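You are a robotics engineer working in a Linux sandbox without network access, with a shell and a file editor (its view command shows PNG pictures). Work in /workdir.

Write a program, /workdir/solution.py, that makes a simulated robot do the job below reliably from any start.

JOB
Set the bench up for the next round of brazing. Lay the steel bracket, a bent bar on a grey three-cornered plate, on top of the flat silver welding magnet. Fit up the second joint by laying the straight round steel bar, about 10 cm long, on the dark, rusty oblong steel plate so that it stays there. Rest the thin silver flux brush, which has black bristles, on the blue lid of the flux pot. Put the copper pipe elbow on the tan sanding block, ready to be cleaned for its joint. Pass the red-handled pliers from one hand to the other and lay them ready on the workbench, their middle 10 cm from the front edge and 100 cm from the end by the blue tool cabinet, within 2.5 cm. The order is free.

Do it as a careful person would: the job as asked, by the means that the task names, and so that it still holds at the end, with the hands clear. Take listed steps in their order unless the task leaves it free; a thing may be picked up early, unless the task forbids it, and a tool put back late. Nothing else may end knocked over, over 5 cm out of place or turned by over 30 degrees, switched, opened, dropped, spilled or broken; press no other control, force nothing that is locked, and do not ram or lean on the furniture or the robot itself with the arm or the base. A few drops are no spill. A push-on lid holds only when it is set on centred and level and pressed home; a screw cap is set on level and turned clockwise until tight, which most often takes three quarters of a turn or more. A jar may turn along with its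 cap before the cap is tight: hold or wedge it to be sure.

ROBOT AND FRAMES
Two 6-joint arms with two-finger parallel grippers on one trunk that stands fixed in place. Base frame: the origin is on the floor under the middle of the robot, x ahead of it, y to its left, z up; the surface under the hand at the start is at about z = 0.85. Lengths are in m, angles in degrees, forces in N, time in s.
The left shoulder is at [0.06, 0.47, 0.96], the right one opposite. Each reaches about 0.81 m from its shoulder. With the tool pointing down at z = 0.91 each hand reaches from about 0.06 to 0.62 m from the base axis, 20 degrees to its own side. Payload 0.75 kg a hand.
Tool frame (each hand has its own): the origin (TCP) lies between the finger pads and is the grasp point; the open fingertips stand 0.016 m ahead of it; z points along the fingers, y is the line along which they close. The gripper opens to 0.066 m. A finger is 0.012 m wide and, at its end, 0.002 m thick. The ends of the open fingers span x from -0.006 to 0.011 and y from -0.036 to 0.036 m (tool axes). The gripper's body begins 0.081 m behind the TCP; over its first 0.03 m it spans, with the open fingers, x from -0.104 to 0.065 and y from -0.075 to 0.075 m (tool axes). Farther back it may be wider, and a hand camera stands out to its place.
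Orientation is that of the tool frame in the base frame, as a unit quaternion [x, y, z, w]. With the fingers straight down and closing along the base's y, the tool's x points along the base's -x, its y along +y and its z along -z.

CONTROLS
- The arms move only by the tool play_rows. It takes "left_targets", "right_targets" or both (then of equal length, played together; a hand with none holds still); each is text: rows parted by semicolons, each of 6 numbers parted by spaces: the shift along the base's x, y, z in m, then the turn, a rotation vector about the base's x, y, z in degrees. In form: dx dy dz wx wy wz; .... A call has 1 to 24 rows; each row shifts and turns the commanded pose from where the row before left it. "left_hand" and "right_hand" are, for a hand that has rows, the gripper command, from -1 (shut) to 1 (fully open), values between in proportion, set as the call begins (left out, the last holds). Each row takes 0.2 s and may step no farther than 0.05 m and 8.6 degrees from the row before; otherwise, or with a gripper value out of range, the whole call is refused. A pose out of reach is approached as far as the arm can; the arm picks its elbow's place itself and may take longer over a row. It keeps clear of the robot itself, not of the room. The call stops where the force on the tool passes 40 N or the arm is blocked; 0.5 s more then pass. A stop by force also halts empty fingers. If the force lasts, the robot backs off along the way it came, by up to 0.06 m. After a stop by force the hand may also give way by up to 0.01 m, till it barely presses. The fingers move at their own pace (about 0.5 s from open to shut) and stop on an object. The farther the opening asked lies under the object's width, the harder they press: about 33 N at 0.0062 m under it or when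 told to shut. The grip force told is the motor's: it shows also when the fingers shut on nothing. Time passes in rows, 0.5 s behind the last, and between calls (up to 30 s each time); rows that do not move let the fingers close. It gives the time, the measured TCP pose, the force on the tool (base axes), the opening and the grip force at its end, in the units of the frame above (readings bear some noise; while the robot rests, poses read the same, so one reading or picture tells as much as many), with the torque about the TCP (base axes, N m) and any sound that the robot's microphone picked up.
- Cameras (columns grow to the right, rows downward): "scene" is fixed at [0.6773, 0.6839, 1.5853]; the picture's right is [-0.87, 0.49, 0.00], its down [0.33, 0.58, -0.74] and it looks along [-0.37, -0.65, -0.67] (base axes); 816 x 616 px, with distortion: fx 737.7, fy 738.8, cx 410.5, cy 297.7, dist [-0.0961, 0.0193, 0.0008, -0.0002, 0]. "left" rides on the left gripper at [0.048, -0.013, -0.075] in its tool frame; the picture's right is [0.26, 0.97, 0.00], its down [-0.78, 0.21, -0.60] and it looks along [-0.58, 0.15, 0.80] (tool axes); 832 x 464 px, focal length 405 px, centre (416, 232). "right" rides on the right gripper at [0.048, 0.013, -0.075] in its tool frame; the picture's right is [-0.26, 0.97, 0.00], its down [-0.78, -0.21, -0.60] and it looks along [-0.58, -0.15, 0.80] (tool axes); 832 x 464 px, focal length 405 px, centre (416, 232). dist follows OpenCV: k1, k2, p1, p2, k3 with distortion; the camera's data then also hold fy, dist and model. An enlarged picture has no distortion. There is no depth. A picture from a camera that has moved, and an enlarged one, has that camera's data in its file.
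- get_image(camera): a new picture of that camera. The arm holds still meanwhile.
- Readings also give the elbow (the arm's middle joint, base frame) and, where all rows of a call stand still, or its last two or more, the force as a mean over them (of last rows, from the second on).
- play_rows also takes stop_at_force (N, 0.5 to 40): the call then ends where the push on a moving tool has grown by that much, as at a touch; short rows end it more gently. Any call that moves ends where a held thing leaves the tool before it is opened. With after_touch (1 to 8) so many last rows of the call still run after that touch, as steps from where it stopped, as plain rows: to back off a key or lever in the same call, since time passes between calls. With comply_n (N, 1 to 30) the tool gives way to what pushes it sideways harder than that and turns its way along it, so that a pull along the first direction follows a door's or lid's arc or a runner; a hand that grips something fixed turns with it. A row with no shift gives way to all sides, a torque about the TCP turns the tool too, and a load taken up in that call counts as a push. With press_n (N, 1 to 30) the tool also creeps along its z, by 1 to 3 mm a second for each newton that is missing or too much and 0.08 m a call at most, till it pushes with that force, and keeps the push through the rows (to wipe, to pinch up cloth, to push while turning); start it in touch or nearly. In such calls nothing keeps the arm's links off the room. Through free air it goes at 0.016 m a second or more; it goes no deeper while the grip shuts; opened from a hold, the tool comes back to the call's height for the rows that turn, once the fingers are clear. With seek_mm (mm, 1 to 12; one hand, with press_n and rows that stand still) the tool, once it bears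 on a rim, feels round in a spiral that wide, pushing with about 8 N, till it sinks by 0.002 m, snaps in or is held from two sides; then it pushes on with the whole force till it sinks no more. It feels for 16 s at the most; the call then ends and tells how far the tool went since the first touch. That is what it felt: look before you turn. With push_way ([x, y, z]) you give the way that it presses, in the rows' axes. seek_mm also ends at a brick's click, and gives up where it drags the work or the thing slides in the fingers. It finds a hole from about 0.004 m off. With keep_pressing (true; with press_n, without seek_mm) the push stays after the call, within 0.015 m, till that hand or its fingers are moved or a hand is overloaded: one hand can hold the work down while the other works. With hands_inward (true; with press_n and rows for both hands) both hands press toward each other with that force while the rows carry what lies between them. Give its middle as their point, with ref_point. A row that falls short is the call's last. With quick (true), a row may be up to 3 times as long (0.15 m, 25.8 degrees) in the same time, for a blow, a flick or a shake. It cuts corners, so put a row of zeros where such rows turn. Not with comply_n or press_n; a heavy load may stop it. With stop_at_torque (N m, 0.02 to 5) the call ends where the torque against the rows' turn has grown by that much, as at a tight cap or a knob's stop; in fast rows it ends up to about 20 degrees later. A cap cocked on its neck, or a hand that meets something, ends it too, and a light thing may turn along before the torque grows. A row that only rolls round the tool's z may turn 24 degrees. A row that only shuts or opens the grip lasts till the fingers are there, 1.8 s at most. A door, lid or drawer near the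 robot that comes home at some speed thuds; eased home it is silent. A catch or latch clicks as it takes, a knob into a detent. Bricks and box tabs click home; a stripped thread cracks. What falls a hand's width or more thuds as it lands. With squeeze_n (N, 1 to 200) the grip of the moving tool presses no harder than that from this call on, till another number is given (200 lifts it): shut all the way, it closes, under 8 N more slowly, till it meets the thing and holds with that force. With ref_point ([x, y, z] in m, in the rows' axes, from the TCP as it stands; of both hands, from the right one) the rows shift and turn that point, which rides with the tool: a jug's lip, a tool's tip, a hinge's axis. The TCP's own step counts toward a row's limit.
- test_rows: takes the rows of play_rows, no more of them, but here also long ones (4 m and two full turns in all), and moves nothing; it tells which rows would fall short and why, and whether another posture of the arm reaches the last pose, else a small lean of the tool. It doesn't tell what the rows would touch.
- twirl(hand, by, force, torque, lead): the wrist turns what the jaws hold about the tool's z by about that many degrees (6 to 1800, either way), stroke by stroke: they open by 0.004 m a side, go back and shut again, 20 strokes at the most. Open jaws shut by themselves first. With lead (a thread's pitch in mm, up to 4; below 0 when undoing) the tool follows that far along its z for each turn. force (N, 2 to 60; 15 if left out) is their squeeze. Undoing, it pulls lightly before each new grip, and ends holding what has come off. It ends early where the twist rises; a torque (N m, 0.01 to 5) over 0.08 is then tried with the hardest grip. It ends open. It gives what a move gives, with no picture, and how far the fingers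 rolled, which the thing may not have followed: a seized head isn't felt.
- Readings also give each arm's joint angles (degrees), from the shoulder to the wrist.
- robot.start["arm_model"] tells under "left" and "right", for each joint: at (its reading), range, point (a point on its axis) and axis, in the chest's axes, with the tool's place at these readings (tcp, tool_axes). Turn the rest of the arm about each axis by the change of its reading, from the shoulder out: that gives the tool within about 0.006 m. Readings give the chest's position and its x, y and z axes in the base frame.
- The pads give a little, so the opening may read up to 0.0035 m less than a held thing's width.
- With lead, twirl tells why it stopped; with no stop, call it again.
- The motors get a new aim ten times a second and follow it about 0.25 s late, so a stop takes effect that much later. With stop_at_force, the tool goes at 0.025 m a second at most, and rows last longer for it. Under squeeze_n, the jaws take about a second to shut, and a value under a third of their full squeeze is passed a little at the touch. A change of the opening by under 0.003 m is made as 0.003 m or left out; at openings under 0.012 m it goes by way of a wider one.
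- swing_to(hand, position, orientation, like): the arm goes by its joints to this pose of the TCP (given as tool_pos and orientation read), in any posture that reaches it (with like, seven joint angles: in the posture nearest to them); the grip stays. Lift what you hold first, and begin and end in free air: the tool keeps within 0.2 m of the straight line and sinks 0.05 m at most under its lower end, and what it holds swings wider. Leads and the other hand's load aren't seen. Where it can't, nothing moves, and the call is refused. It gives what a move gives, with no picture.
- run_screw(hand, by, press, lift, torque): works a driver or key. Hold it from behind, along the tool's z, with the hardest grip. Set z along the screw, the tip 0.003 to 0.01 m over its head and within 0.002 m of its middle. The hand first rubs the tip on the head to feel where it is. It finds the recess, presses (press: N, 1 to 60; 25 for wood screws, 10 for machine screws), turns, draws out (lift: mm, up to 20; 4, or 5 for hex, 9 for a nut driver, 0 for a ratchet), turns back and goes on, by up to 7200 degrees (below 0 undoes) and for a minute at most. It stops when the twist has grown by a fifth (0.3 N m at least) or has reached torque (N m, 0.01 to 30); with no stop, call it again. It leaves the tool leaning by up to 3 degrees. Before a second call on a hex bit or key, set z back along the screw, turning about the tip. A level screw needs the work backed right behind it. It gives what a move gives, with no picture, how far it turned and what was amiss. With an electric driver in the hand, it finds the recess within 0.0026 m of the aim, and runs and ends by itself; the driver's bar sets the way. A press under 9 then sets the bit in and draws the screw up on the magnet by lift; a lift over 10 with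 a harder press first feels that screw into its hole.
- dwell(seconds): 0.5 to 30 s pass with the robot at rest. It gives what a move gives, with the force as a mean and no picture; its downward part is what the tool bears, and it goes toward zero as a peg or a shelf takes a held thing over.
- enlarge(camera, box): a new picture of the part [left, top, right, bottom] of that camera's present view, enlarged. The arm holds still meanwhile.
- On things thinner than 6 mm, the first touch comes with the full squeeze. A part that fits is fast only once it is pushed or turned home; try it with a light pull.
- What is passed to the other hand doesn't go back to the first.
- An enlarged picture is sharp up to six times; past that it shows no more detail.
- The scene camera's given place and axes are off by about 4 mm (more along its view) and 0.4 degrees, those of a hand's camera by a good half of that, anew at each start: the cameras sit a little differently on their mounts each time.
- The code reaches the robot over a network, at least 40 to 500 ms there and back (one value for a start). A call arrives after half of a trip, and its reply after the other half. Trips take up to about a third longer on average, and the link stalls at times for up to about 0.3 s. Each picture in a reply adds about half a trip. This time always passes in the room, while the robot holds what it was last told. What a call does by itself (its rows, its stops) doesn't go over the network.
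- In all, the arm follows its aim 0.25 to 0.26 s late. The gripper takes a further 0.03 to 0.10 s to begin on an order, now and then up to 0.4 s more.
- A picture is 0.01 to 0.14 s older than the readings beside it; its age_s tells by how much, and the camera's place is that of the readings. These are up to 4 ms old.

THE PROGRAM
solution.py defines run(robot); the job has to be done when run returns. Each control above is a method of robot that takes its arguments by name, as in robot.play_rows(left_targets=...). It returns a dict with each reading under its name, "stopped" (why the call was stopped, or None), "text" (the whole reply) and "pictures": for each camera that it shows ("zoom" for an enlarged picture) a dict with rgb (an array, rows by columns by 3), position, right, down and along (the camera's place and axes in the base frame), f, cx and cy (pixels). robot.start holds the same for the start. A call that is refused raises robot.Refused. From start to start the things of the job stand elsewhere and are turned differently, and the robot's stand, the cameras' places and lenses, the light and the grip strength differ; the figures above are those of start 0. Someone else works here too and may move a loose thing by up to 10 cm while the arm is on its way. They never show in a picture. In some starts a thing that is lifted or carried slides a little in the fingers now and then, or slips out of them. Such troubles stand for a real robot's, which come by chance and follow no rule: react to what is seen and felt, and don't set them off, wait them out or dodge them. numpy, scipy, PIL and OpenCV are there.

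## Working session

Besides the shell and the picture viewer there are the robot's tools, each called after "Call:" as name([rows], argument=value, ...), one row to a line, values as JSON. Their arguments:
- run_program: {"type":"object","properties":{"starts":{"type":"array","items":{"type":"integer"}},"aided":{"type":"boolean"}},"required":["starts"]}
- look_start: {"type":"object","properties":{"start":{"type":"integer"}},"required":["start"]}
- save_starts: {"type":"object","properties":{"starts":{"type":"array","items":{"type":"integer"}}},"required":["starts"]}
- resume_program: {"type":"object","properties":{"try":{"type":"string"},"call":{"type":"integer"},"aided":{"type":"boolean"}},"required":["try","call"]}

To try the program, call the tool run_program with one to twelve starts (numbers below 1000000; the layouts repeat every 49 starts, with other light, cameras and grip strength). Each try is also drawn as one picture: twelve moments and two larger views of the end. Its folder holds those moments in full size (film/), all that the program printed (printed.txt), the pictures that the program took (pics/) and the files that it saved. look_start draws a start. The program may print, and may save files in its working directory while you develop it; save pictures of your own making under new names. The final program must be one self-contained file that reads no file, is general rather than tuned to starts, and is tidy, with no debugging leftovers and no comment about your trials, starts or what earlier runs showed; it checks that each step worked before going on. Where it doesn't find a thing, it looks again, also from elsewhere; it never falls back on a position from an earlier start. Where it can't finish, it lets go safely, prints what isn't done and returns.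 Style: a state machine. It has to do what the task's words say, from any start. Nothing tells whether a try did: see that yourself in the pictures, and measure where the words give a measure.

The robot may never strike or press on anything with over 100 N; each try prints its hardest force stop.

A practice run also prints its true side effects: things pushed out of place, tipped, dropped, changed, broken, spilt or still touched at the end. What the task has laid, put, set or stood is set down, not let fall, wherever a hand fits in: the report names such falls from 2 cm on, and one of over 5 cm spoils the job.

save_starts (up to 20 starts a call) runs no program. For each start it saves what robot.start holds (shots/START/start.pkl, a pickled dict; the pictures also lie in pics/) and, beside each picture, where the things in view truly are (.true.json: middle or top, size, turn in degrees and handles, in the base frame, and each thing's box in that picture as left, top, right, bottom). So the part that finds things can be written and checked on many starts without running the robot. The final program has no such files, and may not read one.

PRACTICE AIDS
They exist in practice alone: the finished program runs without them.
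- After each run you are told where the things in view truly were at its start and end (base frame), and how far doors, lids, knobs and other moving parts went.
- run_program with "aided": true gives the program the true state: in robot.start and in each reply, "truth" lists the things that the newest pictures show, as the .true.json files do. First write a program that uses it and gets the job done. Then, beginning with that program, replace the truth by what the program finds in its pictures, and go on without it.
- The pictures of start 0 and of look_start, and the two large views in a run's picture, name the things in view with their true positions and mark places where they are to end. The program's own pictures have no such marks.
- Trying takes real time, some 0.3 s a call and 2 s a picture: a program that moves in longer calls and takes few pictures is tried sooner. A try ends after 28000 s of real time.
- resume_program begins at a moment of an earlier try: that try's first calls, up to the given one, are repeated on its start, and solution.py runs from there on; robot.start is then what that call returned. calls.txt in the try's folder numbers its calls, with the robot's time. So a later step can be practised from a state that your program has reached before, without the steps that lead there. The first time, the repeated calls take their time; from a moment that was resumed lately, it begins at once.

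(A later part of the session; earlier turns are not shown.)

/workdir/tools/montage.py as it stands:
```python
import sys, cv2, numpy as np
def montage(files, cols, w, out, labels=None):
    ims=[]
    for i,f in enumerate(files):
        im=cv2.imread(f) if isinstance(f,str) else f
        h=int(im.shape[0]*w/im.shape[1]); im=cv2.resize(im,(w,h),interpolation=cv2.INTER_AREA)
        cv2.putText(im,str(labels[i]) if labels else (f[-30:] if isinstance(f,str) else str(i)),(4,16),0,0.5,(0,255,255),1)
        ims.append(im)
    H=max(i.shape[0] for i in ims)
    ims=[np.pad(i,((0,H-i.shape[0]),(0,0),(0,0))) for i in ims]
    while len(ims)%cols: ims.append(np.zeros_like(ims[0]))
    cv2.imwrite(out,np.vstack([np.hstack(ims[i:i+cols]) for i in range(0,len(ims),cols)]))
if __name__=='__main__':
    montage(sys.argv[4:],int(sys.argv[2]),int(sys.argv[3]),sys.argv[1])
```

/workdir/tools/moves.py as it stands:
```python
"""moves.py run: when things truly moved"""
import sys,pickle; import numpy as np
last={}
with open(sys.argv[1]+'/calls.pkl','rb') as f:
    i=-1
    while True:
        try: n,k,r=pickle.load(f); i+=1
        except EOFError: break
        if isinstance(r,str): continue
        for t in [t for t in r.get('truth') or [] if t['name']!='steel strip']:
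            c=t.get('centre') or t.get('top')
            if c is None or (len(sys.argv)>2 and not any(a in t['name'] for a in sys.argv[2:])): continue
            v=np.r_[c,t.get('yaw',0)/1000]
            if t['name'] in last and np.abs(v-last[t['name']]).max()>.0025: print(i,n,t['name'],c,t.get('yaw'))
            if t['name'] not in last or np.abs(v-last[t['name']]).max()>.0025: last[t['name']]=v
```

```bash
cd /workdir; ls runs/030_start99 runs/030_start99/fit runs/030_start99/film; cat runs/030_start99/printed.txt; sed -n '/^20|/,/^92|/p' runs/030_start99/log.txt | cut -c1-160; python3 tools/moves.py runs/030_start99 bracket | head -30
```

```text
runs/030_start99:
calls.pkl
calls.txt
film
film.png
fit
log.txt
pics
printed.txt
solution.py
views.pkl

runs/030_start99/film:
00_0s.png
01_80s.png
02_127s.png
03_159s.png
04_232s.png
05_358s.png
06_435s.png
07_562s.png
08_613s.png
09_723s.png
10_810s.png
11_929s.png

runs/030_start99/fit:
024_001_bracket.jpg
027_002_bracket.jpg
053_003_bracket.jpg
057_004_bracket.jpg
163_005_bar.jpg
166_006_bar.jpg
180_007_plate.jpg
180_008_plate.jpg
194_009_plate.jpg
194_010_plate.jpg
194_011_bar.jpg
194_012_bar.jpg
207_013_elbow.jpg
211_014_elbow.jpg
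225_015_block.jpg
225_016_block.jpg
241_017_block.jpg
241_018_block.jpg
241_019_elbow.jpg
241_020_elbow.jpg
268_021_pliers.jpg
271_022_pliers.jpg
299_023_pliers.jpg
302_024_pliers.jpg
322_025_pliers.jpg
322_026_pliers.jpg
322_027_pliers.jpg
351_028_pliers.jpg
351_029_pliers.jpg
363_030_brush.jpg
366_031_brush.jpg
380_032_pot.jpg
380_033_pot.jpg
396_034_pot.jpg
396_035_pot.jpg
396_036_brush.jpg
396_037_brush.jpg
pick: the right arm stopped: stopped in row 16 (right hand): the held thing left the tool; the commanded pose is now the measured one
pick: the right hand closed to 3 mm, not on the bracket
hand_over: the right arm stopped: stopped in row 3 (right hand): the held thing left the tool; the commanded pose is now the measured one
approach: the bracket is not where it was
The bench is set up.
goal [ 0.297  -0.2111  0.85  ] calls 543
20|  reg doubt 1.6 h 286 area 547 share 0.90 sd 2.3 3.3 2.1
20|  learn r True moved 2.2 -0.0 -0.1 / -0.0 -0.0 0.0  left 0.3 0.3 0.2
20|   search flux pot c0.81 s1.00 m0.53 (377.6 63.1 0.0 y-1)
20|   search sanding block c0.75 s0.85 m0.39 (459.8 68.0 0.0 y85)
20|   search pliers c0.76 s1.00 m0.60 (391.3 -369.0 0.0 y-0)
20|   search welding magnet c0.76 s1.00 m0.49 (439.7 -100.6 0.0 y-90)
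20|   search fire brick c0.47 s1.00 m0.19 (636.7 301.7 0.0 y95)
20|   search fire brick c0.72 s0.53 m0.22 (639.1 302.0 0.0 y94)
20|   search fire brick c0.57 s1.00 m0.27 (636.1 300.4 0.0 y94)
20|   search fire brick c0.64 s0.44 m0.15 (637.0 297.8 0.0 y95)
20|   search steel plate c0.74 s1.00 m0.57 (420.2 305.7 0.0 y43)
20|   search bracket c0.69 s1.00 m0.39 (247.8 -133.0 0.0 y106)
20|   search copper elbow c0.77 s1.00 m0.56 (526.7 251.6 0.0 y83)
20|   search flux brush c0.79 s1.00 m0.49 (242.0 49.2 0.0 y-55)
20|   search round bar c0.73 s1.00 m0.53 (287.4 313.1 0.0 y71)
20| front 0.19699999999999998
20| == choose t=40 cpu=64
20| plan bracket 5.6 r g0 t12 l0 o24 > None (434.8 -90.5 21.0 y130)
20| == approach t=40 cpu=65
24|  reg doubt 2.2 h 170 area 138 share 0.95 sd 3.4 2.3 2.8
24|  learn r True moved 0.7 -0.1 -0.9 / -0.4 0.1 -0.1  left 0.4 0.4 -0.3
24|   again bracket c0.70 s0.94 d0.4
24|   search bracket c0.70 s0.95 m0.38 (246.6 -132.8 0.0 y106)
24|   again bracket c0.70 s0.94 d0.4
24|  follow bracket moved 3.2 (247.8 -132.6 0.0 y108)
24| == pick t=78 cpu=67
27|  reg doubt 1.7 h 116 None
27|   again bracket c0.69 s0.46 d3.5
27|  follow bracket moved 7.6 (244.3 -132.7 0.0 y106)
34|  touch r off 1.2 -0.5 0.2 / 0.1 -0.4 0.3 F [0.5, 3.7, 16.2] calls 7
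36|  grip r 0 -> 5.5 32.9
36|  feel r 0.2 moved -0.0 -0.0 -0.2
37| !! MISHAP the right arm stopped: stopped in row 16 (right hand): the held thing left the tool; the commanded pose is now the measured one
37| == recover t=96 cpu=68
38|  grip r 0 -> 0.0 26.2
40| == survey t=102 cpu=68
50|   search bracket c0.68 s1.00 m0.38 (205.4 -133.0 0.0 y111)
50| == choose t=107 cpu=75
50| plan bracket 5.8 r g0 t12 l0 o24 > None (434.8 -90.5 21.0 y130)
50| == approach t=107 cpu=77
53|  reg doubt 1.6 h 172 area 114 share 0.95 sd 3.5 2.8 3.8
53|  learn r True moved 0.0 0.4 0.1 / 0.0 -0.0 -0.0  left 0.2 0.5 0.4
53|   again bracket c0.70 s0.95 d0.8
53|   again bracket c0.70 s0.95 d0.8
53|  follow bracket moved 2.4 (204.5 -133.0 0.0 y112)
53| == pick t=124 cpu=78
57|  reg doubt 1.5 h 118 None
57|   again bracket c0.68 s0.45 d4.1
57|  follow bracket moved 5.9 (200.9 -131.1 0.0 y111)
75|  touch r off 0.6 -0.4 -13.7 / -0.1 0.0 0.3 F [-0.2, 0.7, 5.4] calls 18
77|  grip r 0 -> 3.2 32.7
77| !! MISHAP the right hand closed to 3 mm, not on the bracket
77| == recover t=148 cpu=80
79| == survey t=152 cpu=80
82|   again bracket c0.21 s1.00 d0.0
83|   again bracket c0.21 s1.00 d0.0
90| == choose t=158 cpu=86
90| == search t=158 cpu=86
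93|  reg doubt 1.1 h 284 area 420 share 0.95 sd 2.5 3.5 2.5
93|  learn l True moved -0.2 0.2 0.1 / 0.1 -0.0 0.0  left -0.3 -0.2 0.0
96|  reg doubt 1.2 h 287 area 288 share 0.89 sd 2.5 5.4 3.6
96|  learn r True moved -0.7 0.3 0.3 / 0.0 0.0 -0.0  left -0.2 -0.1 1.5
96|   search bracket c0.54 s0.60 m0.14 (410.8 -113.0 21.0 y-108)
99|  reg doubt 1.5 h 287 area 522 share 0.94 sd 2.4 3.0 1.9
99|  learn l True moved -0.2 0.2 0.5 / 0.1 0.1 0.1  left 0.1 -0.3 0.9
102|  reg doubt 1.4 h 287 area 504 share 0.91 sd 2.0 2.6 1.8
102|  learn r True moved 0.1 -1.0 -0.2 / 0.1 -0.3 -0.0  left -0.7 -0.5 -0.0
105|  reg doubt 1.1 h 286 area 597 share 0.95 sd 2.2 2.3 1.5
105|  learn l True moved -1.0 -0.2 -0.3 / 0.1 -0.1 -0.0  left -0.9 -0.2 -0.4
108|  reg doubt 0.8 h 286 area 552 share 0.97 sd 1.8 1.9 1.2
108|  learn r True moved 0.1 0.8 0.3 / 0.1 0.1 0.1  left -0.0 0.4 1.1
112|  reg doubt 0.9 h 284 area 400 share 0.92 sd 2.1 3.3 2.2
112|  learn l True moved 1.7 1.4 0.1 / 0.1 0.0 0.2  left 0.2 0.6 0.0
112|   search bracket c0.54 s0.45 m0.11 (411.5 -101.1 21.0 y-107)
117|  reg doubt 0.8 h 287 area 250 share 0.86 sd 2.9 5.2 3.3
117|  learn r True moved -0.4 -0.6 0.5 / -0.0 -0.0 -0.1  left -0.1 -0.4 1.1
117|   search bracket c0.46 s0.58 m0.09 (411.6 -103.2 21.0 y-108)
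123|  reg doubt 0.9 h 284 area 407 share 0.92 sd 2.5 3.0 2.1
123|  learn l True moved 0.7 -0.5 0.3 / -0.0 0.0 0.1  left 0.7 -0.3 0.9
129|  reg doubt 0.9 h 285 area 376 share 0.91 sd 1.9 2.2 1.4
129|  learn r True moved -0.7 -1.1 -3.0 / -0.5 0.1 -0.1  left -0.9 -1.0 -1.0
134|  reg doubt 0.9 h 284 area 497 share 0.97 sd 2.1 2.3 1.4
134|  learn l True moved -0.2 0.4 -0.4 / -0.1 -0.0 0.1  left -0.3 0.2 -0.3
139|  reg doubt 0.7 h 286 area 387 share 0.94 sd 2.1 2.2 1.6
139|  learn r True moved -0.1 -0.8 1.0 / 0.0 -0.1 0.0  left -0.1 -0.6 1.3
139|   search bracket c0.47 s0.54 m0.09 (413.0 -105.6 21.0 y-107)
144|  reg doubt 0.7 h 285 area 421 share 0.93 sd 2.2 3.9 2.1
144|  learn l True moved -0.5 -0.2 -0.2 / 0.1 -0.2 -0.1  left -1.2 -0.1 -1.1
147|  reg doubt 0.7 h 285 area 403 share 0.94 sd 2.0 4.6 2.3
147|  learn r True moved -0.2 0.4 0.2 / 0.1 -0.0 -0.0  left -0.2 0.3 1.0
150|  reg doubt 1.0 h 283 area 490 share 0.92 sd 2.7 2.9 1.9
150|  learn l True moved 0.3 0.2 0.6 / 0.2 -0.0 -0.0  left 0.7 -0.6 1.0
153|  reg doubt 0.8 h 286 area 490 share 0.95 sd 2.1 2.5 1.7
153|  learn r True moved -0.0 0.4 -0.6 / 0.0 -0.1 -0.0  left -0.9 0.0 -0.3
153|   search bracket c0.43 s0.25 m0.03 (255.0 -131.3 0.0 y-106)
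156|  reg doubt 0.6 h 284 area 505 share 0.94 sd 2.6 3.3 2.0
156|  learn l True moved 0.0 0.1 0.1 / 0.1 -0.0 0.0  left -0.2 -0.3 -0.2
159|  reg doubt 0.6 h 286 area 550 share 0.97 sd 2.3 2.4 1.5
159|  learn r True moved 0.3 0.1 0.0 / 0.1 0.0 0.1  left 0.3 -0.0 0.9
159| == choose t=310 cpu=110
159| plan round bar 0.0 l g0 t0 l0 o26 > None (420.2 305.7 3.0 y73)
159| == approach t=310 cpu=110
163|  reg doubt 1.1 h 181 area 361 share 0.96 sd 2.0 2.0 1.8
163|  learn l True moved -0.3 -0.7 0.7 / -0.0 0.1 0.0  left 0.3 -0.4 0.9
163|   again round bar c0.74 s1.00 d2.5
163|   search round bar c0.74 s1.00 m0.44 (287.9 311.1 0.0 y72)
163|   again round bar c0.74 s1.00 d2.5
163|  follow round bar moved 2.8 (287.7 310.6 0.0 y72)
163| == pick t=319 cpu=111
166|  reg doubt 0.9 h 124 area 102 share 0.97 sd 3.6 2.5 1.7
166|  learn l True moved 0.6 0.4 0.6 / 0.0 0.0 0.0  left 0.4 0.9 0.9
166|   again round bar c0.75 s0.71 d0.6
166|  follow round bar moved 0.6 (287.7 311.2 0.0 y72)
172|  touch l off -1.1 -1.9 3.1 / -0.3 -0.3 -0.0 F [1.8, 0.1, 19.4] calls 6
174|  grip l 0 -> 4.9 33.0
174|  feel l 3.1 moved -0.0 -0.1 -2.6
175| == deliver t=334 cpu=111
179|  reg doubt 0.8 h 131 area 70 share 0.96 sd 3.1 4.1 1.5
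179|  learn l True moved 0.1 0.4 -0.2 / 0.0 -0.0 0.1  left -0.2 -0.5 1.8
180|   again steel plate c0.78 s0.66 d0.6
180|   search steel plate c0.78 s0.66 m0.33 (420.2 305.0 0.0 y44)
180|   again steel plate c0.78 s0.66 d0.6
180|  follow steel plate moved 1.0 (420.1 305.2 0.0 y44)
180| == set_down t=339 cpu=113
186|  touch l off 0.1 -0.5 0.6 / -0.1 -0.2 0.2 F [3.2, 0.4, 15.0] calls 6
189| == inspect t=350 cpu=113
192|  reg doubt 0.9 h 184 area 354 share 0.98 sd 2.2 1.9 1.5
192|  learn l True moved 0.2 0.1 -0.2 / 0.1 -0.0 -0.0  left 0.5 0.2 1.7
194|   again steel plate c0.77 s0.97 d0.6
194|  follow steel plate moved 1.3 (420.3 305.7 0.0 y43)
194|   again round bar c0.62 s1.00 d1.3
194|   again round bar c0.62 s1.00 d1.3
194|   search round bar c0.50 s1.00 m0.23 (434.0 291.7 3.0 y51)
194|  follow round bar moved 2.9 (420.4 303.9 3.0 y71)
194| == survey t=357 cpu=114
195|   again bracket c0.10 s1.00 d0.0
196|   again bracket c0.10 s1.00 d0.0
196|   again round bar c0.53 s1.00 d6.3
197|   again round bar c0.63 s1.00 d4.6
204| == choose t=357 cpu=121
204| plan copper elbow 1.2 l g0 t12 l0 o44 > None (458.4 68.5 30.0 y25)
204| == approach t=357 cpu=121
207|  reg doubt 0.5 h 183 area 171 share 0.95 sd 2.1 3.2 2.5
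207|  learn l True moved -0.5 0.5 -0.3 / 0.1 -0.0 -0.0  left -0.4 0.4 1.6
207|   again copper elbow c0.79 s1.00 d0.4
207|   search copper elbow c0.79 s1.00 m0.49 (526.7 251.3 0.0 y81)
207|   again copper elbow c0.79 s1.00 d0.4
207|  follow copper elbow moved 2.2 (526.7 251.2 0.0 y81)
207| == pick t=370 cpu=122
211|  reg doubt 0.6 h 117 area 73 share 0.88 sd 3.9 4.4 3.2
211|  learn l True moved 0.0 0.2 0.3 / 0.0 -0.0 -0.0  left -1.2 0.6 2.3
211|   again copper elbow c0.80 s0.70 d0.0
211|  follow copper elbow moved 0.0 (526.8 251.2 0.0 y81)
217|  touch l off 0.3 -0.5 0.9 / 0.1 -0.2 -0.1 F [6.9, -2.5, 14.3] calls 6
219|  grip l 0 -> 23.3 33.3
219|  feel l 0.9 moved -0.1 0.0 -0.6
220| == deliver t=386 cpu=123
224|  reg doubt 0.6 h 149 area 138 share 0.89 sd 1.9 2.5 2.0
224|  learn l True moved 0.3 0.3 0.0 / 0.0 0.0 0.1  left 0.2 0.3 2.9
225|   again sanding block c0.71 s0.74 d1.2
225|   search sanding block c0.71 s0.74 m0.31 (459.4 69.1 0.0 y86)
225|   again sanding block c0.71 s0.74 d1.2
225|  follow sanding block moved 2.6 (459.5 69.2 0.0 y86)
225| == set_down t=391 cpu=124
233|  touch l off 0.7 -1.7 0.6 / -0.7 -0.7 -0.0 F [13.1, -9.6, 14.8] calls 8
236| == inspect t=404 cpu=124
239|  reg doubt 0.6 h 203 area 319 share 0.94 sd 1.8 2.6 1.9
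239|  learn l True moved 0.3 -0.3 -0.1 / -0.0 -0.0 0.0  left 0.6 -0.5 2.0
241|   again sanding block c0.72 s1.00 d0.8
241|  follow sanding block moved 2.1 (459.0 68.6 0.0 y85)
241|   again copper elbow c0.77 s1.00 d1.6
241|   again copper elbow c0.77 s1.00 d1.6
241|   search copper elbow c0.77 s1.00 m0.55 (459.4 68.5 30.0 y24)
241|  follow copper elbow moved 2.1 (459.4 68.5 30.0 y24)
241| == survey t=410 cpu=125
242|   again round bar c0.53 s1.00 d6.5
243|   again round bar c0.63 s1.00 d4.8
250| == choose t=410 cpu=131
250| == measure_bench t=410 cpu=131
253|  reg doubt 0.4 h 287 area 402 share 0.93 sd 2.4 2.7 2.3
253|  learn l True moved -0.5 -0.2 0.5 / -0.1 0.1 -0.0  left 0.5 -0.2 4.0
256|  reg doubt 0.4 h 286 area 516 share 0.96 sd 2.4 4.4 2.8
256|  learn l True moved 0.2 -0.3 0.1 / 0.0 0.0 -0.1  left 0.8 -0.6 3.1
258|  reg doubt 0.5 h 287 area 626 share 0.93 sd 2.1 3.0 2.1
258|  learn l True moved 0.2 -0.3 -0.2 / -0.0 -0.1 -0.2  left 0.3 -0.4 2.1
260|  reg doubt 0.6 h 288 area 102 share 0.86 sd 6.7 8.1 3.8
260|  learn l True moved 0.1 0.7 0.2 / -0.1 -0.0 0.0  left -0.2 9.7 2.5
260|  edge None
262|  reg doubt 0.5 h 287 None
262|  edge None
264|  reg doubt 0.4 h 287 None
264|  edge 0.8
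264|  edge None
264| goal [ 0.297      -0.21109058  0.85      ] scene err [ 0.5  0.8  0.6  0.5 -0.2 -1. ]
264| == choose t=435 cpu=136
264| plan pliers 5.6 r g3 t-24 l0 o66 > l g2 t42 l0 o66 (300.1 -208.5 0.0 y-50)
264| == approach t=435 cpu=138
268|  reg doubt 0.8 h 194 area 362 share 0.96 sd 2.2 2.4 1.4
268|  learn r True moved 0.2 0.1 0.3 / -0.0 -0.1 0.0  left -0.0 0.2 0.8
268|   again pliers c0.80 s1.00 d0.1
268|   search pliers c0.80 s1.00 m0.50 (391.1 -368.9 0.0 y0)
268|   again pliers c0.80 s1.00 d0.1
268|  follow pliers moved 0.8 (391.3 -368.9 0.0 y0)
268| == pick t=448 cpu=140
271|  reg doubt 0.7 h 141 area 185 share 0.95 sd 2.2 2.2 1.4
271|  learn r True moved 0.0 0.0 0.5 / -0.0 -0.0 -0.1  left 0.1 0.1 1.5
271|   again pliers c0.76 s0.62 d0.5
271|  follow pliers moved 0.9 (391.5 -368.5 0.0 y0)
278|  touch r off 0.1 0.6 0.4 / 0.1 0.2 -0.6 F [7.8, 2.7, 16.5] calls 7
280|  grip r 0 -> 47.6 33.2
280|  feel r 0.4 moved 0.1 0.0 -0.3
281| == hand_over t=464 cpu=140
282| !! MISHAP the right arm stopped: stopped in row 3 (right hand): the held thing left the tool; the commanded pose is now the measured one
282| == recover t=466 cpu=141
283|  grip r 0 -> 0.0 25.5
285| == survey t=470 cpu=141
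288|   again round bar c0.53 s1.00 d4.6
289|   again round bar c0.64 s1.00 d4.6
296|   search pliers c0.77 s1.00 m0.47 (396.7 -365.3 0.0 y-4)
296| == choose t=474 cpu=148
296| plan pliers 5.6 r g3 t-24 l0 o66 > l g2 t42 l0 o66 (300.1 -208.5 0.0 y-50)
296| == approach t=474 cpu=150
299|  reg doubt 0.7 h 195 area 348 share 0.94 sd 2.2 2.4 1.4
299|  learn r True moved -0.1 0.1 0.1 / 0.0 0.0 0.0  left -0.2 0.1 1.5
299|   again pliers c0.79 s1.00 d0.9
299|   search pliers c0.79 s1.00 m0.49 (397.5 -365.3 0.0 y-4)
299|   again pliers c0.79 s1.00 d0.9
299|  follow pliers moved 1.9 (397.6 -365.3 0.0 y-4)
299| == pick t=489 cpu=151
302|  reg doubt 0.6 h 140 area 175 share 0.98 sd 2.2 2.3 1.5
302|  learn r True moved -0.2 -0.0 0.2 / -0.0 0.0 -0.0  left -0.2 0.0 1.8
302|   again pliers c0.76 s0.62 d0.9
302|  follow pliers moved 1.4 (398.5 -365.3 0.0 y-3)
309|  touch r off -0.4 -1.3 0.3 / -0.1 0.2 0.3 F [5.5, 1.1, 15.5] calls 7
311|  grip r 0 -> 47.6 33.1
311|  feel r 0.3 moved 0.1 -0.0 -0.2
312| == hand_over t=505 cpu=152
320|  reg doubt 0.7 h 132 area 162 share 0.84 sd 2.4 3.0 2.3
320|  learn l True moved -1.2 -0.0 0.9 / -0.2 0.2 -0.1  left -1.6 1.4 3.5
321|  reg doubt 0.6 h 151 area 72 share 0.80 sd 2.8 3.9 1.7
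321|  learn r True moved 0.1 -0.0 -0.5 / 0.0 -0.1 -0.0  left -0.1 -0.1 0.7
322|  inhand pliers c0.69 s0.86 -3.5 -0.0 -0.1 / 0.0 -1.7 -0.0
325|  grip l 0 -> 54.2 33.1
330| == deliver t=536 cpu=154
333|  reg doubt 0.6 h 116 area 214 share 0.93 sd 2.2 2.6 2.2
333|  learn l True moved 0.0 -0.0 -0.4 / 0.0 0.1 0.1  left -1.2 1.0 2.2
334| == set_down t=538 cpu=154
342|  touch l off 0.0 -1.4 2.1 / -0.5 -0.5 0.2 F [0.2, 2.6, 8.7] calls 8
345| == inspect t=552 cpu=154
348|  reg doubt 0.4 h 116 area 133 share 0.88 sd 2.5 2.7 3.0
348|  learn l True moved 0.2 -0.4 0.8 / -0.2 -0.0 -0.0  left -0.1 0.7 3.1
351|   again pliers c0.78 s1.00 d3.9
351|   search pliers c0.78 s1.00 m0.57 (299.5 -212.4 0.0 y-49)
351|   again pliers c0.78 s1.00 d3.9
351|  follow pliers moved 5.3 (299.5 -212.3 0.0 y-49)
351| == survey t=560 cpu=156
352|   again round bar c0.53 s1.00 d6.3
353|   again round bar c0.62 s1.00 d1.5
360| == choose t=560 cpu=162
360| plan flux brush 0.1 l g0 t0 l0 o26 > None (378.2 61.3 49.0 y-71)
360| == approach t=560 cpu=163
363|  reg doubt 0.4 h 174 area 364 share 0.97 sd 1.6 2.5 2.4
363|  learn l True moved -0.2 0.2 0.4 / -0.0 0.0 0.0  left 0.1 0.3 4.0
363|   again flux brush c0.76 s1.00 d1.3
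363|   search flux brush c0.76 s1.00 m0.46 (243.3 49.6 0.0 y-55)
363|   again flux brush c0.76 s1.00 d1.3
363|  follow flux brush moved 1.6 (243.2 49.7 0.0 y-55)
363| == pick t=572 cpu=164
366|  reg doubt 0.6 h 128 area 147 share 0.94 sd 1.8 2.7 2.6
366|  learn l True moved -0.2 0.2 0.1 / 0.0 0.0 0.0  left 0.0 0.0 3.1
366|   again flux brush c0.79 s0.69 d0.5
366|  follow flux brush moved 0.5 (243.2 50.2 0.0 y-55)
373|  touch l off 1.2 -0.0 -0.0 / -0.1 0.1 0.1 F [-0.8, 0.1, 14.8] calls 7
375|  grip l 0 -> 5.7 33.1
375|  feel l -0.0 moved -0.0 0.0 0.0
376| == deliver t=588 cpu=164
379|  reg doubt 0.4 h 177 area 113 share 0.96 sd 2.1 3.8 1.4
379|  learn l True moved -0.1 -0.1 -0.1 / -0.0 0.1 0.1  left 0.2 -0.6 2.7
380|   again flux pot c0.77 s0.74 d0.9
380|   search flux pot c0.78 s0.74 m0.36 (377.5 64.0 0.0 y-9)
380|   again flux pot c0.77 s0.74 d0.9
380|  follow flux pot moved 0.9 (377.6 64.0 0.0 y-1)
380| == set_down t=591 cpu=165
386|  touch l off 0.7 -0.8 0.6 / -0.4 0.1 0.3 F [10.8, -12.0, 15.4] calls 6
391| == inspect t=604 cpu=165
394|  reg doubt 0.6 h 221 area 300 share 0.91 sd 2.1 2.4 1.5
394|  learn l True moved 0.4 -0.4 0.2 / -0.0 -0.0 0.0  left 0.8 -1.0 3.2
396|   again flux pot c0.81 s0.87 d1.0
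396|  follow flux pot moved 1.1 (377.6 63.0 0.0 y-1)
396|   again flux brush c0.74 s1.00 d1.1
396|   again flux brush c0.74 s1.00 d1.1
396|   search flux brush c0.61 s1.00 m0.37 (372.4 82.3 49.0 y109)
396|  follow flux brush moved 1.3 (379.3 62.5 49.0 y-71)
396| == survey t=610 cpu=168
397|   again round bar c0.55 s1.00 d0.5
398|   again round bar c0.64 s1.00 d4.6
405| == choose t=610 cpu=174
405| == search t=610 cpu=174
407|  reg doubt 0.4 h 287 area 565 share 0.95 sd 2.0 3.1 2.6
407|  learn l True moved 0.1 -0.2 -0.2 / 0.0 0.0 -0.1  left 0.1 -0.4 1.9
410|  reg doubt 0.5 h 288 area 549 share 0.92 sd 2.2 3.5 2.3
410|  learn r True moved 0.1 0.1 0.0 / 0.0 0.1 0.0  left -0.1 0.4 1.6
413|  reg doubt 0.4 h 287 area 523 share 0.98 sd 2.1 3.0 2.4
413|  learn l True moved -0.3 -0.2 0.2 / -0.0 0.0 -0.1  left -0.0 -0.2 2.9
416|  reg doubt 0.5 h 287 area 378 share 0.92 sd 2.4 3.5 3.0
416|  learn r True moved -0.1 0.0 -0.2 / -0.0 0.0 0.0  left -1.0 -0.3 0.0
416|   search bracket c0.53 s0.31 m0.07 (217.7 -87.2 0.0 y154)
419|  reg doubt 0.5 h 288 area 531 share 0.95 sd 2.8 3.4 2.6
419|  learn l True moved 0.3 0.0 -0.1 / 0.0 -0.0 -0.1  left 0.4 0.3 2.3
422|  reg doubt 0.6 h 287 area 423 share 0.88 sd 3.3 4.0 2.8
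422|  learn r True moved -0.2 0.1 -0.2 / -0.0 0.1 -0.0  left -0.7 1.3 0.0
425|  reg doubt 0.4 h 288 area 427 share 0.91 sd 1.9 3.1 2.1
425|  learn l True moved 0.3 -0.0 -0.1 / -0.0 0.0 -0.0  left 0.7 0.2 2.8
428|  reg doubt 0.4 h 288 area 340 share 0.91 sd 2.2 3.3 2.6
428|  learn r True moved 0.1 -0.1 0.4 / 0.0 -0.1 0.0  left -0.6 -0.3 1.9
431|  reg doubt 0.3 h 290 area 413 share 0.93 sd 2.1 2.7 2.2
431|  learn l True moved -0.3 0.0 0.2 / -0.0 0.1 -0.0  left 0.2 0.1 3.2
435|  reg doubt 0.4 h 286 area 378 share 0.95 sd 2.3 2.7 2.5
435|  learn r True moved 0.2 -0.0 0.3 / 0.1 -0.1 -0.0  left -0.6 -0.7 1.0
435|   search bracket c0.43 s0.66 m0.09 (406.0 -105.8 21.0 y-107)
439|  reg doubt 0.5 h 290 area 451 share 0.93 sd 2.6 3.4 2.5
439|  learn l True moved 0.2 -0.0 -0.1 / 0.0 -0.0 0.0  left 0.5 -0.2 2.2
439|   search bracket c0.59 s0.22 m0.06 (423.5 -69.9 21.0 y174)
442|  reg doubt 0.5 h 288 area 340 share 0.90 sd 3.0 3.7 4.1
442|  learn r True moved -0.2 0.0 0.1 / 0.0 -0.1 0.0  left -1.4 -0.3 1.2
442|   search bracket c0.46 s0.58 m0.09 (407.1 -101.6 21.0 y-108)
445|  reg doubt 0.4 h 288 area 595 share 0.93 sd 1.8 3.2 2.2
445|  learn l True moved -0.3 -0.6 -0.1 / -0.0 -0.1 -0.2  left -0.4 -1.7 1.7
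448|  reg doubt 0.5 h 286 area 580 share 0.93 sd 2.2 3.5 2.7
448|  learn r True moved 0.1 0.2 0.1 / 0.1 0.1 0.1  left 0.0 0.1 2.3
451|  reg doubt 0.5 h 286 area 589 share 0.93 sd 2.2 2.8 2.2
451|  learn l True moved 0.1 -0.3 0.0 / 0.1 -0.0 -0.0  left 0.2 -1.4 2.9
454|  reg doubt 0.6 h 287 area 610 share 0.94 sd 2.4 3.2 2.5
454|  learn r True moved -0.0 0.5 -0.3 / 0.1 0.0 0.1  left -1.0 0.1 0.2
454|   search bracket c0.42 s1.00 m0.12 (411.9 -129.1 21.0 y-116)
457|  reg doubt 0.4 h 287 area 461 share 0.90 sd 3.0 3.5 2.6
457|  learn l True moved -0.1 -0.1 -0.1 / -0.0 -0.1 -0.1  left -0.7 0.7 2.0
460|  reg doubt 0.5 h 287 area 607 share 0.94 sd 3.0 3.2 2.4
460|  learn r True moved -0.0 -0.0 -0.3 / 0.0 0.1 0.1  left -0.6 -0.2 0.9
460| == choose t=753 cpu=204
460| plan bracket 5.6 r g0 t12 l0 o24 > None (434.8 -90.5 21.0 y130)
460| == approach t=753 cpu=205
463|  reg doubt 0.5 h 171 area 135 share 0.95 sd 1.9 3.3 3.3
463|  learn r True moved 0.1 -0.5 -0.1 / 0.0 -0.0 -0.1  left -0.2 -0.3 0.4
463|   again bracket c0.22 s0.86 d0.0
463|   again bracket c0.22 s0.86 d0.0
463|   search bracket c0.51 s0.28 m0.06 (403.6 -101.9 21.0 y-108)
463| !! MISHAP the bracket is not where it was
463| == recover t=760 cpu=206
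464| == survey t=764 cpu=206
466|   again round bar c0.54 s1.00 d3.4
467|   again round bar c0.63 s1.00 d4.6
474| == choose t=768 cpu=212
474| == search t=768 cpu=212
476|  reg doubt 0.3 h 288 area 428 share 0.96 sd 2.5 3.5 2.5
476|  learn l True moved -0.0 0.0 -0.2 / 0.0 0.0 -0.0  left -0.1 -0.6 1.8
479|  reg doubt 0.3 h 288 area 524 share 0.88 sd 2.3 3.6 3.1
479|  learn r True moved -0.1 0.1 0.2 / 0.0 -0.0 0.0  left -0.5 0.5 1.9
479|   search bracket c0.63 s0.42 m0.14 (410.4 -113.8 21.0 y-107)
482|  reg doubt 0.3 h 287 area 517 share 0.94 sd 2.4 3.0 1.9
482|  learn l True moved -0.0 0.0 0.1 / 0.0 0.0 0.0  left 0.4 -0.3 3.2
485|  reg doubt 0.4 h 287 area 549 share 0.91 sd 2.1 2.9 2.1
485|  learn r True moved 0.0 0.0 -0.1 / 0.0 -0.1 -0.0  left -1.2 -0.6 0.1
488|  reg doubt 0.4 h 288 area 597 share 0.94 sd 2.3 2.4 1.5
488|  learn l True moved -0.1 -0.0 -0.2 / 0.0 -0.0 -0.0  left -0.1 -0.0 2.1
488|   search bracket c0.40 s0.46 m0.05 (205.3 518.6 0.0 y19)
491|  reg doubt 0.4 h 287 area 699 share 0.95 sd 1.9 2.4 1.5
491|  learn r True moved -0.1 0.2 0.1 / 0.0 0.0 0.0  left -0.5 0.7 1.2
495|  reg doubt 0.3 h 287 area 377 share 0.90 sd 2.4 3.4 2.3
495|  learn l True moved -0.1 0.4 -0.1 / 0.1 0.0 0.1  left -0.0 0.8 2.2
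495|   search bracket c0.58 s0.48 m0.13 (411.3 -101.9 21.0 y-108)
501|  reg doubt 0.3 h 286 area 398 share 0.89 sd 2.3 3.2 2.7
501|  learn r True moved -0.2 -0.1 0.5 / 0.0 -0.1 -0.0  left -0.7 -0.3 2.1
507|  reg doubt 0.3 h 287 area 399 share 0.92 sd 2.7 3.2 2.3
507|  learn l True moved -0.0 0.2 0.1 / 0.1 0.1 0.1  left 0.9 0.2 3.6
513|  reg doubt 0.4 h 285 area 431 share 0.89 sd 1.9 2.3 1.5
513|  learn r True moved -0.3 -0.4 -1.4 / -0.3 0.1 -0.0  left -1.5 -0.9 -0.6
518|  reg doubt 0.4 h 287 area 478 share 0.94 sd 2.6 2.7 1.7
518|  learn l True moved -0.1 0.2 -0.1 / 0.0 0.0 0.1  left 0.0 0.4 2.4
523|  reg doubt 0.4 h 286 area 501 share 0.92 sd 2.2 2.6 2.0
523|  learn r True moved -0.2 0.2 0.6 / 0.0 -0.1 -0.0  left -0.8 0.3 2.1
527|  reg doubt 0.3 h 288 area 427 share 0.94 sd 2.2 3.9 2.1
527|  learn l True moved -0.2 -0.1 -0.3 / 0.0 -0.1 -0.0  left -1.1 -0.5 0.9
530|  reg doubt 0.3 h 287 area 592 share 0.91 sd 2.2 3.7 2.7
530|  learn r True moved 0.2 0.0 0.3 / 0.0 -0.0 -0.0  left -0.2 0.0 2.1
533|  reg doubt 0.4 h 288 area 488 share 0.90 sd 2.6 2.9 1.9
533|  learn l True moved 0.0 -0.0 0.2 / 0.1 0.0 -0.0  left 0.8 -1.0 3.6
536|  reg doubt 0.5 h 285 area 679 share 0.93 sd 2.2 2.9 2.0
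536|  learn r True moved 0.2 0.2 -0.1 / 0.1 -0.1 0.0  left -0.8 -0.3 0.6
536|   search bracket c0.47 s0.38 m0.07 (412.5 -133.4 21.0 y-114)
539|  reg doubt 0.3 h 287 area 500 share 0.94 sd 2.7 3.4 2.0
539|  learn l True moved -0.0 -0.0 -0.0 / 0.0 -0.0 -0.0  left -0.2 -0.4 2.2
542|  reg doubt 0.3 h 286 area 748 share 0.96 sd 2.0 2.4 1.5
542|  learn r True moved 0.2 -0.2 0.1 / 0.0 0.0 0.0  left -0.1 -0.1 1.5
542| == choose t=924 cpu=241
542| == finish t=924 cpu=241
37 play_rows brazed steel bracket [0.208, -0.123, 0.855] 112.0
76 play_rows brazed steel bracket [0.208, -0.124, 0.855] 115.0
78 play_rows brazed steel bracket [0.197, -0.126, 0.854] 109.0
115 play_rows brazed steel bracket [0.194, -0.126, 0.853] 110.0
146 play_rows brazed steel bracket [0.191, -0.126, 0.851] 111.0
265 play_rows brazed steel bracket [0.188, -0.126, 0.85] 112.0
337 play_rows brazed steel bracket [0.183, -0.125, 0.85] 114.0
339 play_rows brazed steel bracket [0.181, -0.125, 0.853] 115.0
344 play_rows brazed steel bracket [0.176, -0.123, 0.847] 117.0
537 play_rows brazed steel bracket [0.173, -0.123, 0.847] 117.0
```

View /workdir/runs/030_start99/film.png

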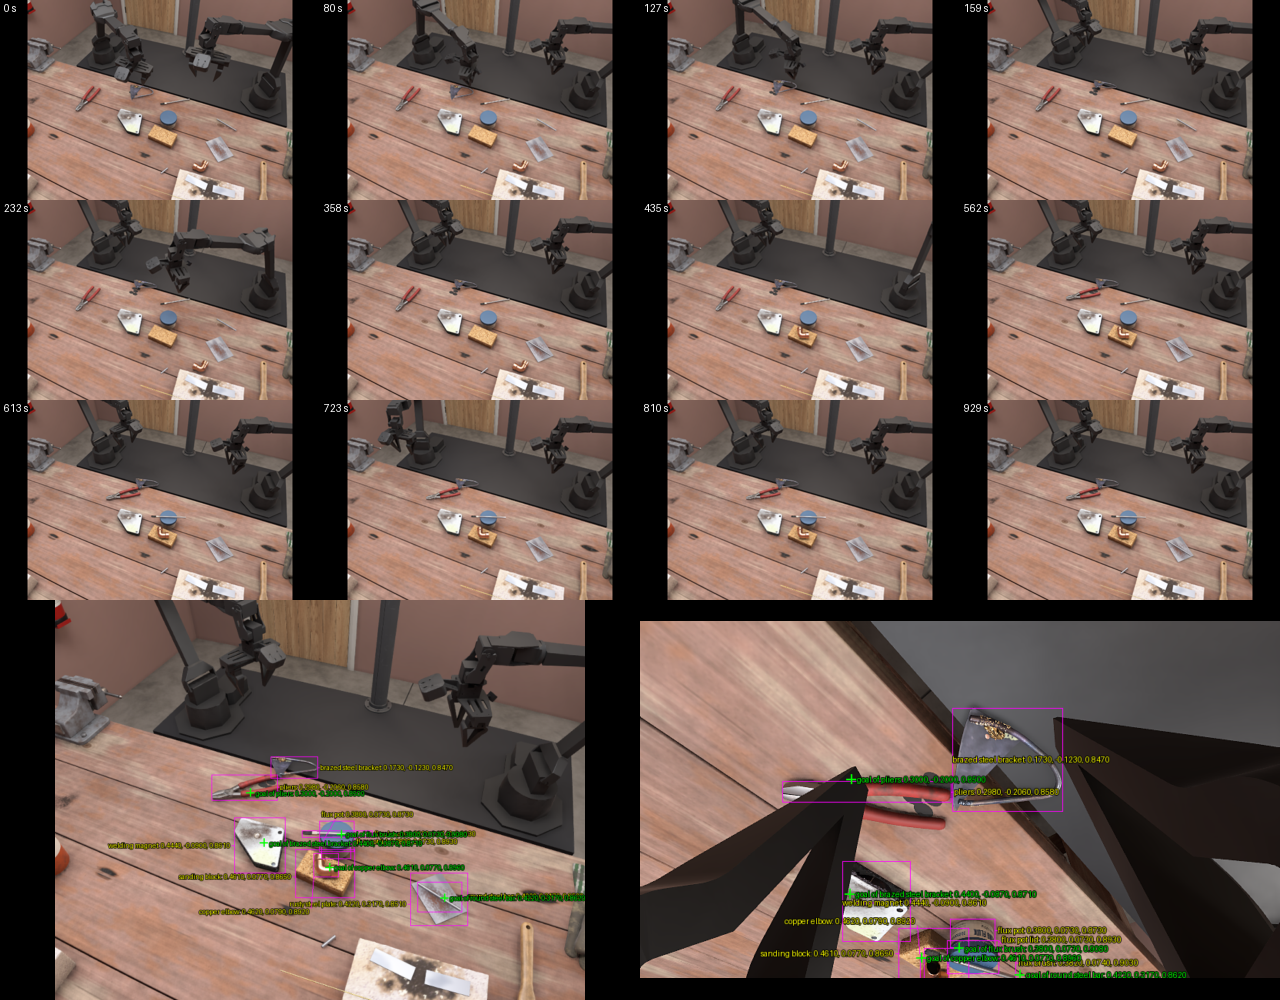

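```bash
cd /workdir; python3 tools/montage.py /tmp/m.png 2 800 runs/030_start99/fit/024_001_bracket.jpg runs/030_start99/fit/027_002_bracket.jpg runs/030_start99/fit/053_003_bracket.jpg runs/030_start99/fit/057_004_bracket.jpg; sed -n '33,40p;74,82p' runs/030_start99/calls.txt | cut -c1-400
```

```text
33 89.0 s play_rows
34 89.8 s play_rows
35 90.5 s play_rows
36 91.9 s play_rows
37 96.3 s play_rows
38 97.5 s play_rows
39 98.9 s play_rows
40 101.5 s play_rows
74 145.5 s play_rows
75 146.3 s play_rows
76 147.1 s play_rows
77 148.5 s play_rows
78 149.9 s play_rows
79 152.5 s play_rows
80 153.4 s play_rows
81 158.2 s play_rows
82 158.3 s get_image
```

View /tmp/m.png

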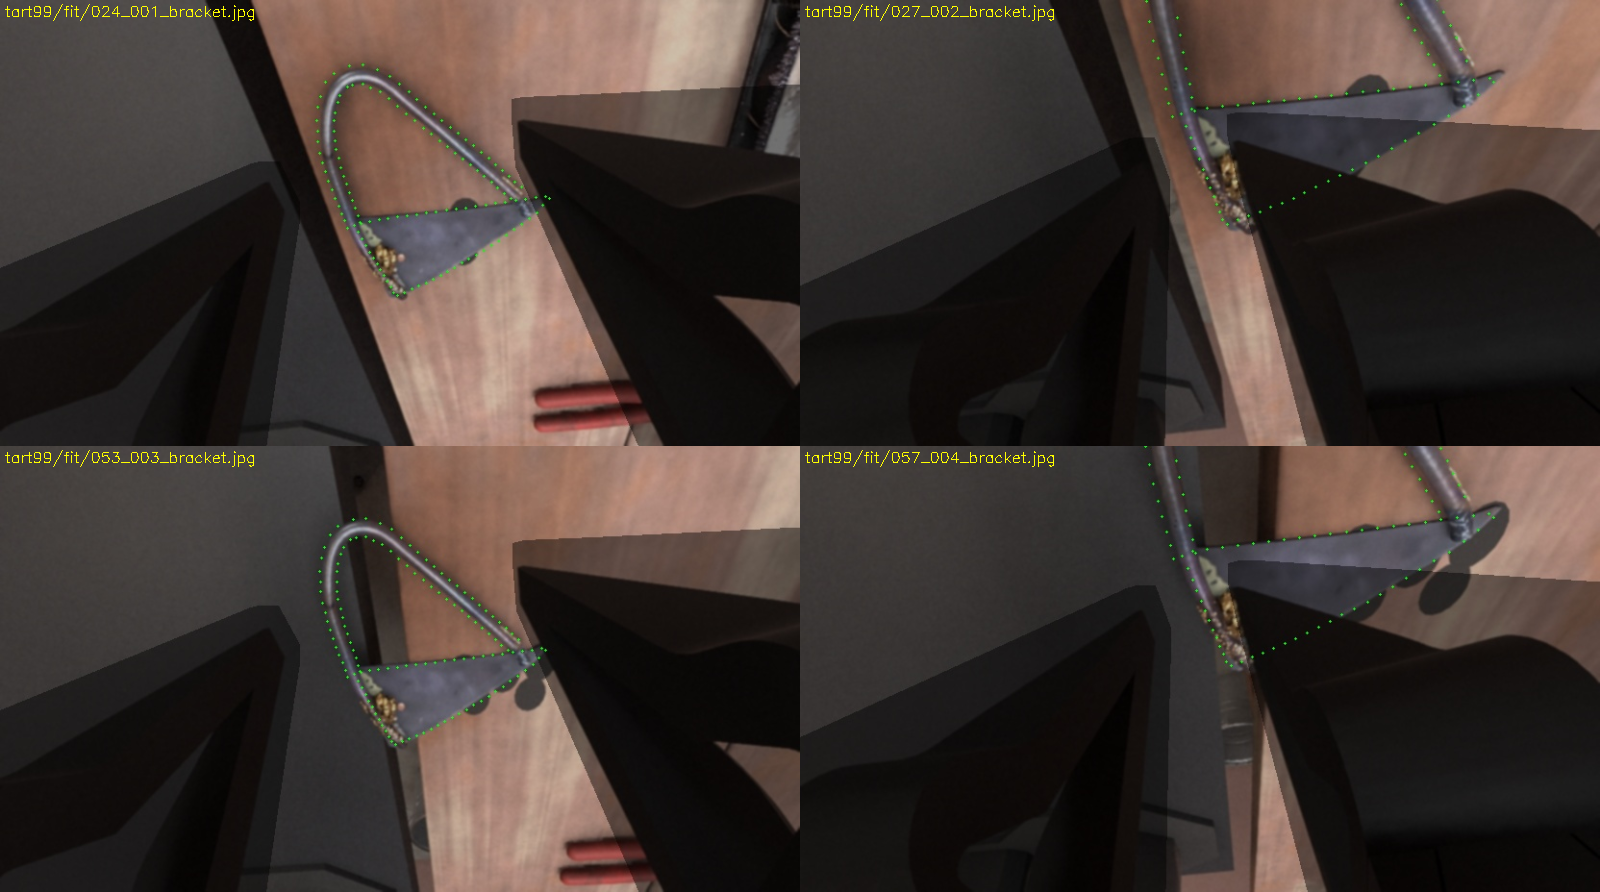

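```bash
cd /workdir; cat runs/030_start101/printed.txt; grep -v "reg doubt\|learn\|feel\|== \(choose\|survey\|inspect\|set_down\|deliver\|approach\|pick\)\|edge\|again \(round\|flux\|copper\|bracket\|sanding\|steel\|weld\)\|search \(round\|flux\|copper\|bracket\|sanding\|steel\|weld\|fire\)" runs/030_start101/log.txt | cut -c1-130 | grep -i "pliers\|search t\|MISHAP" | head -80; python3 tools/moves.py runs/030_start101 pliers | head -12
```

```text
pick: the right arm stopped: stopped in row 8 (right hand): the held thing left the tool; the commanded pose is now the measured one
approach: the pliers is not where it was
approach: the pliers is not where it was
approach: the pliers is not where it was
approach: the pliers is not where it was
Not done: pliers
goal [ 0.313  -0.2586  0.85  ] calls 650
14|   search pliers c0.76 s1.00 m0.46 (302.9 -496.0 0.0 y-0)
22|   search pliers c0.76 s1.00 m0.54 (304.0 -495.8 0.0 y-1)
42| !! MISHAP the right arm stopped: stopped in row 8 (right hand): the held thing left the tool; the commanded pose is now the me
144| plan pliers 11.4 r g3 t-24 l0 o66 > l g2 t49 l0 o66 (316.1 -256.0 0.0 y-50)
180| plan pliers 8.4 r g3 t-24 l0 o66 > l g2 t49 l0 o66 (316.5 -256.6 0.0 y-60)
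183|   again pliers c0.79 s1.00 d0.6
183|   search pliers c0.79 s1.00 m0.49 (303.7 -496.2 0.0 y0)
183|   again pliers c0.79 s1.00 d0.6
183|  follow pliers moved 2.0 (303.9 -496.4 0.0 y0)
186|   again pliers c0.13 s0.62 d0.0
186|   search pliers c0.51 s0.47 m0.10 (247.2 -580.9 0.0 y-161)
186|   again pliers c0.13 s0.62 d0.0
186|  follow pliers moved 365.9 (247.2 -580.9 0.0 y-161)
186| plan pliers 10.6 r g3 t-24 l0 o66 > l g2 t49 l0 o66 (316.5 -256.6 0.0 y-60)
225|   again pliers c0.32 s1.00 d0.0
226|   again pliers c0.32 s1.00 d0.0
234|   search pliers c0.45 s1.00 m0.15 (299.1 -569.7 0.0 y9)
234| == search t=545 cpu=251
287|   search pliers c0.52 s0.28 m0.06 (249.0 -587.9 0.0 y-157)
299|   search pliers c0.45 s0.71 m0.10 (299.0 -548.3 0.0 y-17)
299| == search t=716 cpu=267
305|   search pliers c0.73 s0.45 m0.19 (233.5 -522.0 0.0 y154)
341|   search pliers c0.47 s0.74 m0.13 (228.5 -584.8 0.0 y-164)
353|   search pliers c0.56 s0.78 m0.20 (296.7 -547.2 0.0 y-17)
353| plan pliers 9.2 r g3 t-24 l0 o66 > l g2 t49 l0 o66 (316.5 -256.6 0.0 y-60)
356|   again pliers c0.43 s1.00 d0.0
356|   search pliers c0.46 s1.00 m0.16 (298.4 -548.4 0.0 y-16)
356|   again pliers c0.43 s1.00 d0.0
356| !! MISHAP the pliers is not where it was
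367|   search pliers c0.45 s1.00 m0.15 (299.1 -569.7 0.0 y9)
367| == search t=875 cpu=290
420|   search pliers c0.52 s0.28 m0.06 (249.0 -588.7 0.0 y-156)
432|   search pliers c0.44 s0.78 m0.11 (298.2 -547.3 0.0 y-16)
432| == search t=1044 cpu=306
438|   search pliers c0.66 s0.55 m0.20 (232.7 -521.8 0.0 y154)
474|   search pliers c0.50 s0.72 m0.15 (235.5 -523.5 0.0 y154)
486|   search pliers c0.57 s0.78 m0.21 (296.7 -547.3 0.0 y-17)
486| plan pliers 9.1 r g3 t-24 l0 o66 > l g2 t49 l0 o66 (316.5 -256.6 0.0 y-60)
489|   again pliers c0.43 s1.00 d0.0
489|   search pliers c0.46 s1.00 m0.16 (298.2 -548.2 0.0 y-16)
489|   again pliers c0.43 s1.00 d0.0
489| !! MISHAP the pliers is not where it was
500|   search pliers c0.45 s1.00 m0.15 (299.1 -569.9 0.0 y9)
500| == search t=1204 cpu=328
555|   search pliers c0.53 s0.33 m0.07 (248.9 -586.2 0.0 y-158)
567|   search pliers c0.45 s0.66 m0.10 (299.4 -551.8 0.0 y-20)
567| plan pliers 12.7 r g3 t-24 l0 o66 > l g2 t49 l0 o66 (316.5 -256.6 0.0 y-60)
570|   again pliers c0.29 s0.95 d0.0
570|   search pliers c0.46 s0.93 m0.15 (298.0 -570.3 0.0 y9)
570|   again pliers c0.29 s0.95 d0.0
570| !! MISHAP the pliers is not where it was
582|   search pliers c0.45 s1.00 m0.15 (299.3 -569.9 0.0 y9)
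582| == search t=1405 cpu=360
587|   search pliers c0.66 s0.55 m0.20 (231.5 -521.0 0.0 y154)
624|   search pliers c0.50 s0.72 m0.15 (235.6 -523.7 0.0 y155)
636|   search pliers c0.58 s0.74 m0.21 (297.4 -547.5 0.0 y-17)
636| plan pliers 13.1 r g3 t-24 l0 o66 > l g2 t49 l0 o66 (316.5 -256.6 0.0 y-60)
639|   again pliers c0.43 s1.00 d0.0
639|   search pliers c0.46 s1.00 m0.16 (300.3 -549.4 0.0 y-16)
639|   again pliers c0.43 s1.00 d0.0
639| !! MISHAP the pliers is not where it was
650|   search pliers c0.45 s1.00 m0.15 (299.1 -569.9 0.0 y9)
185 play_rows pliers [0.294, -0.509, 0.858] 12.0
186 get_image pliers [0.288, -0.566, 0.858] 10.0
```

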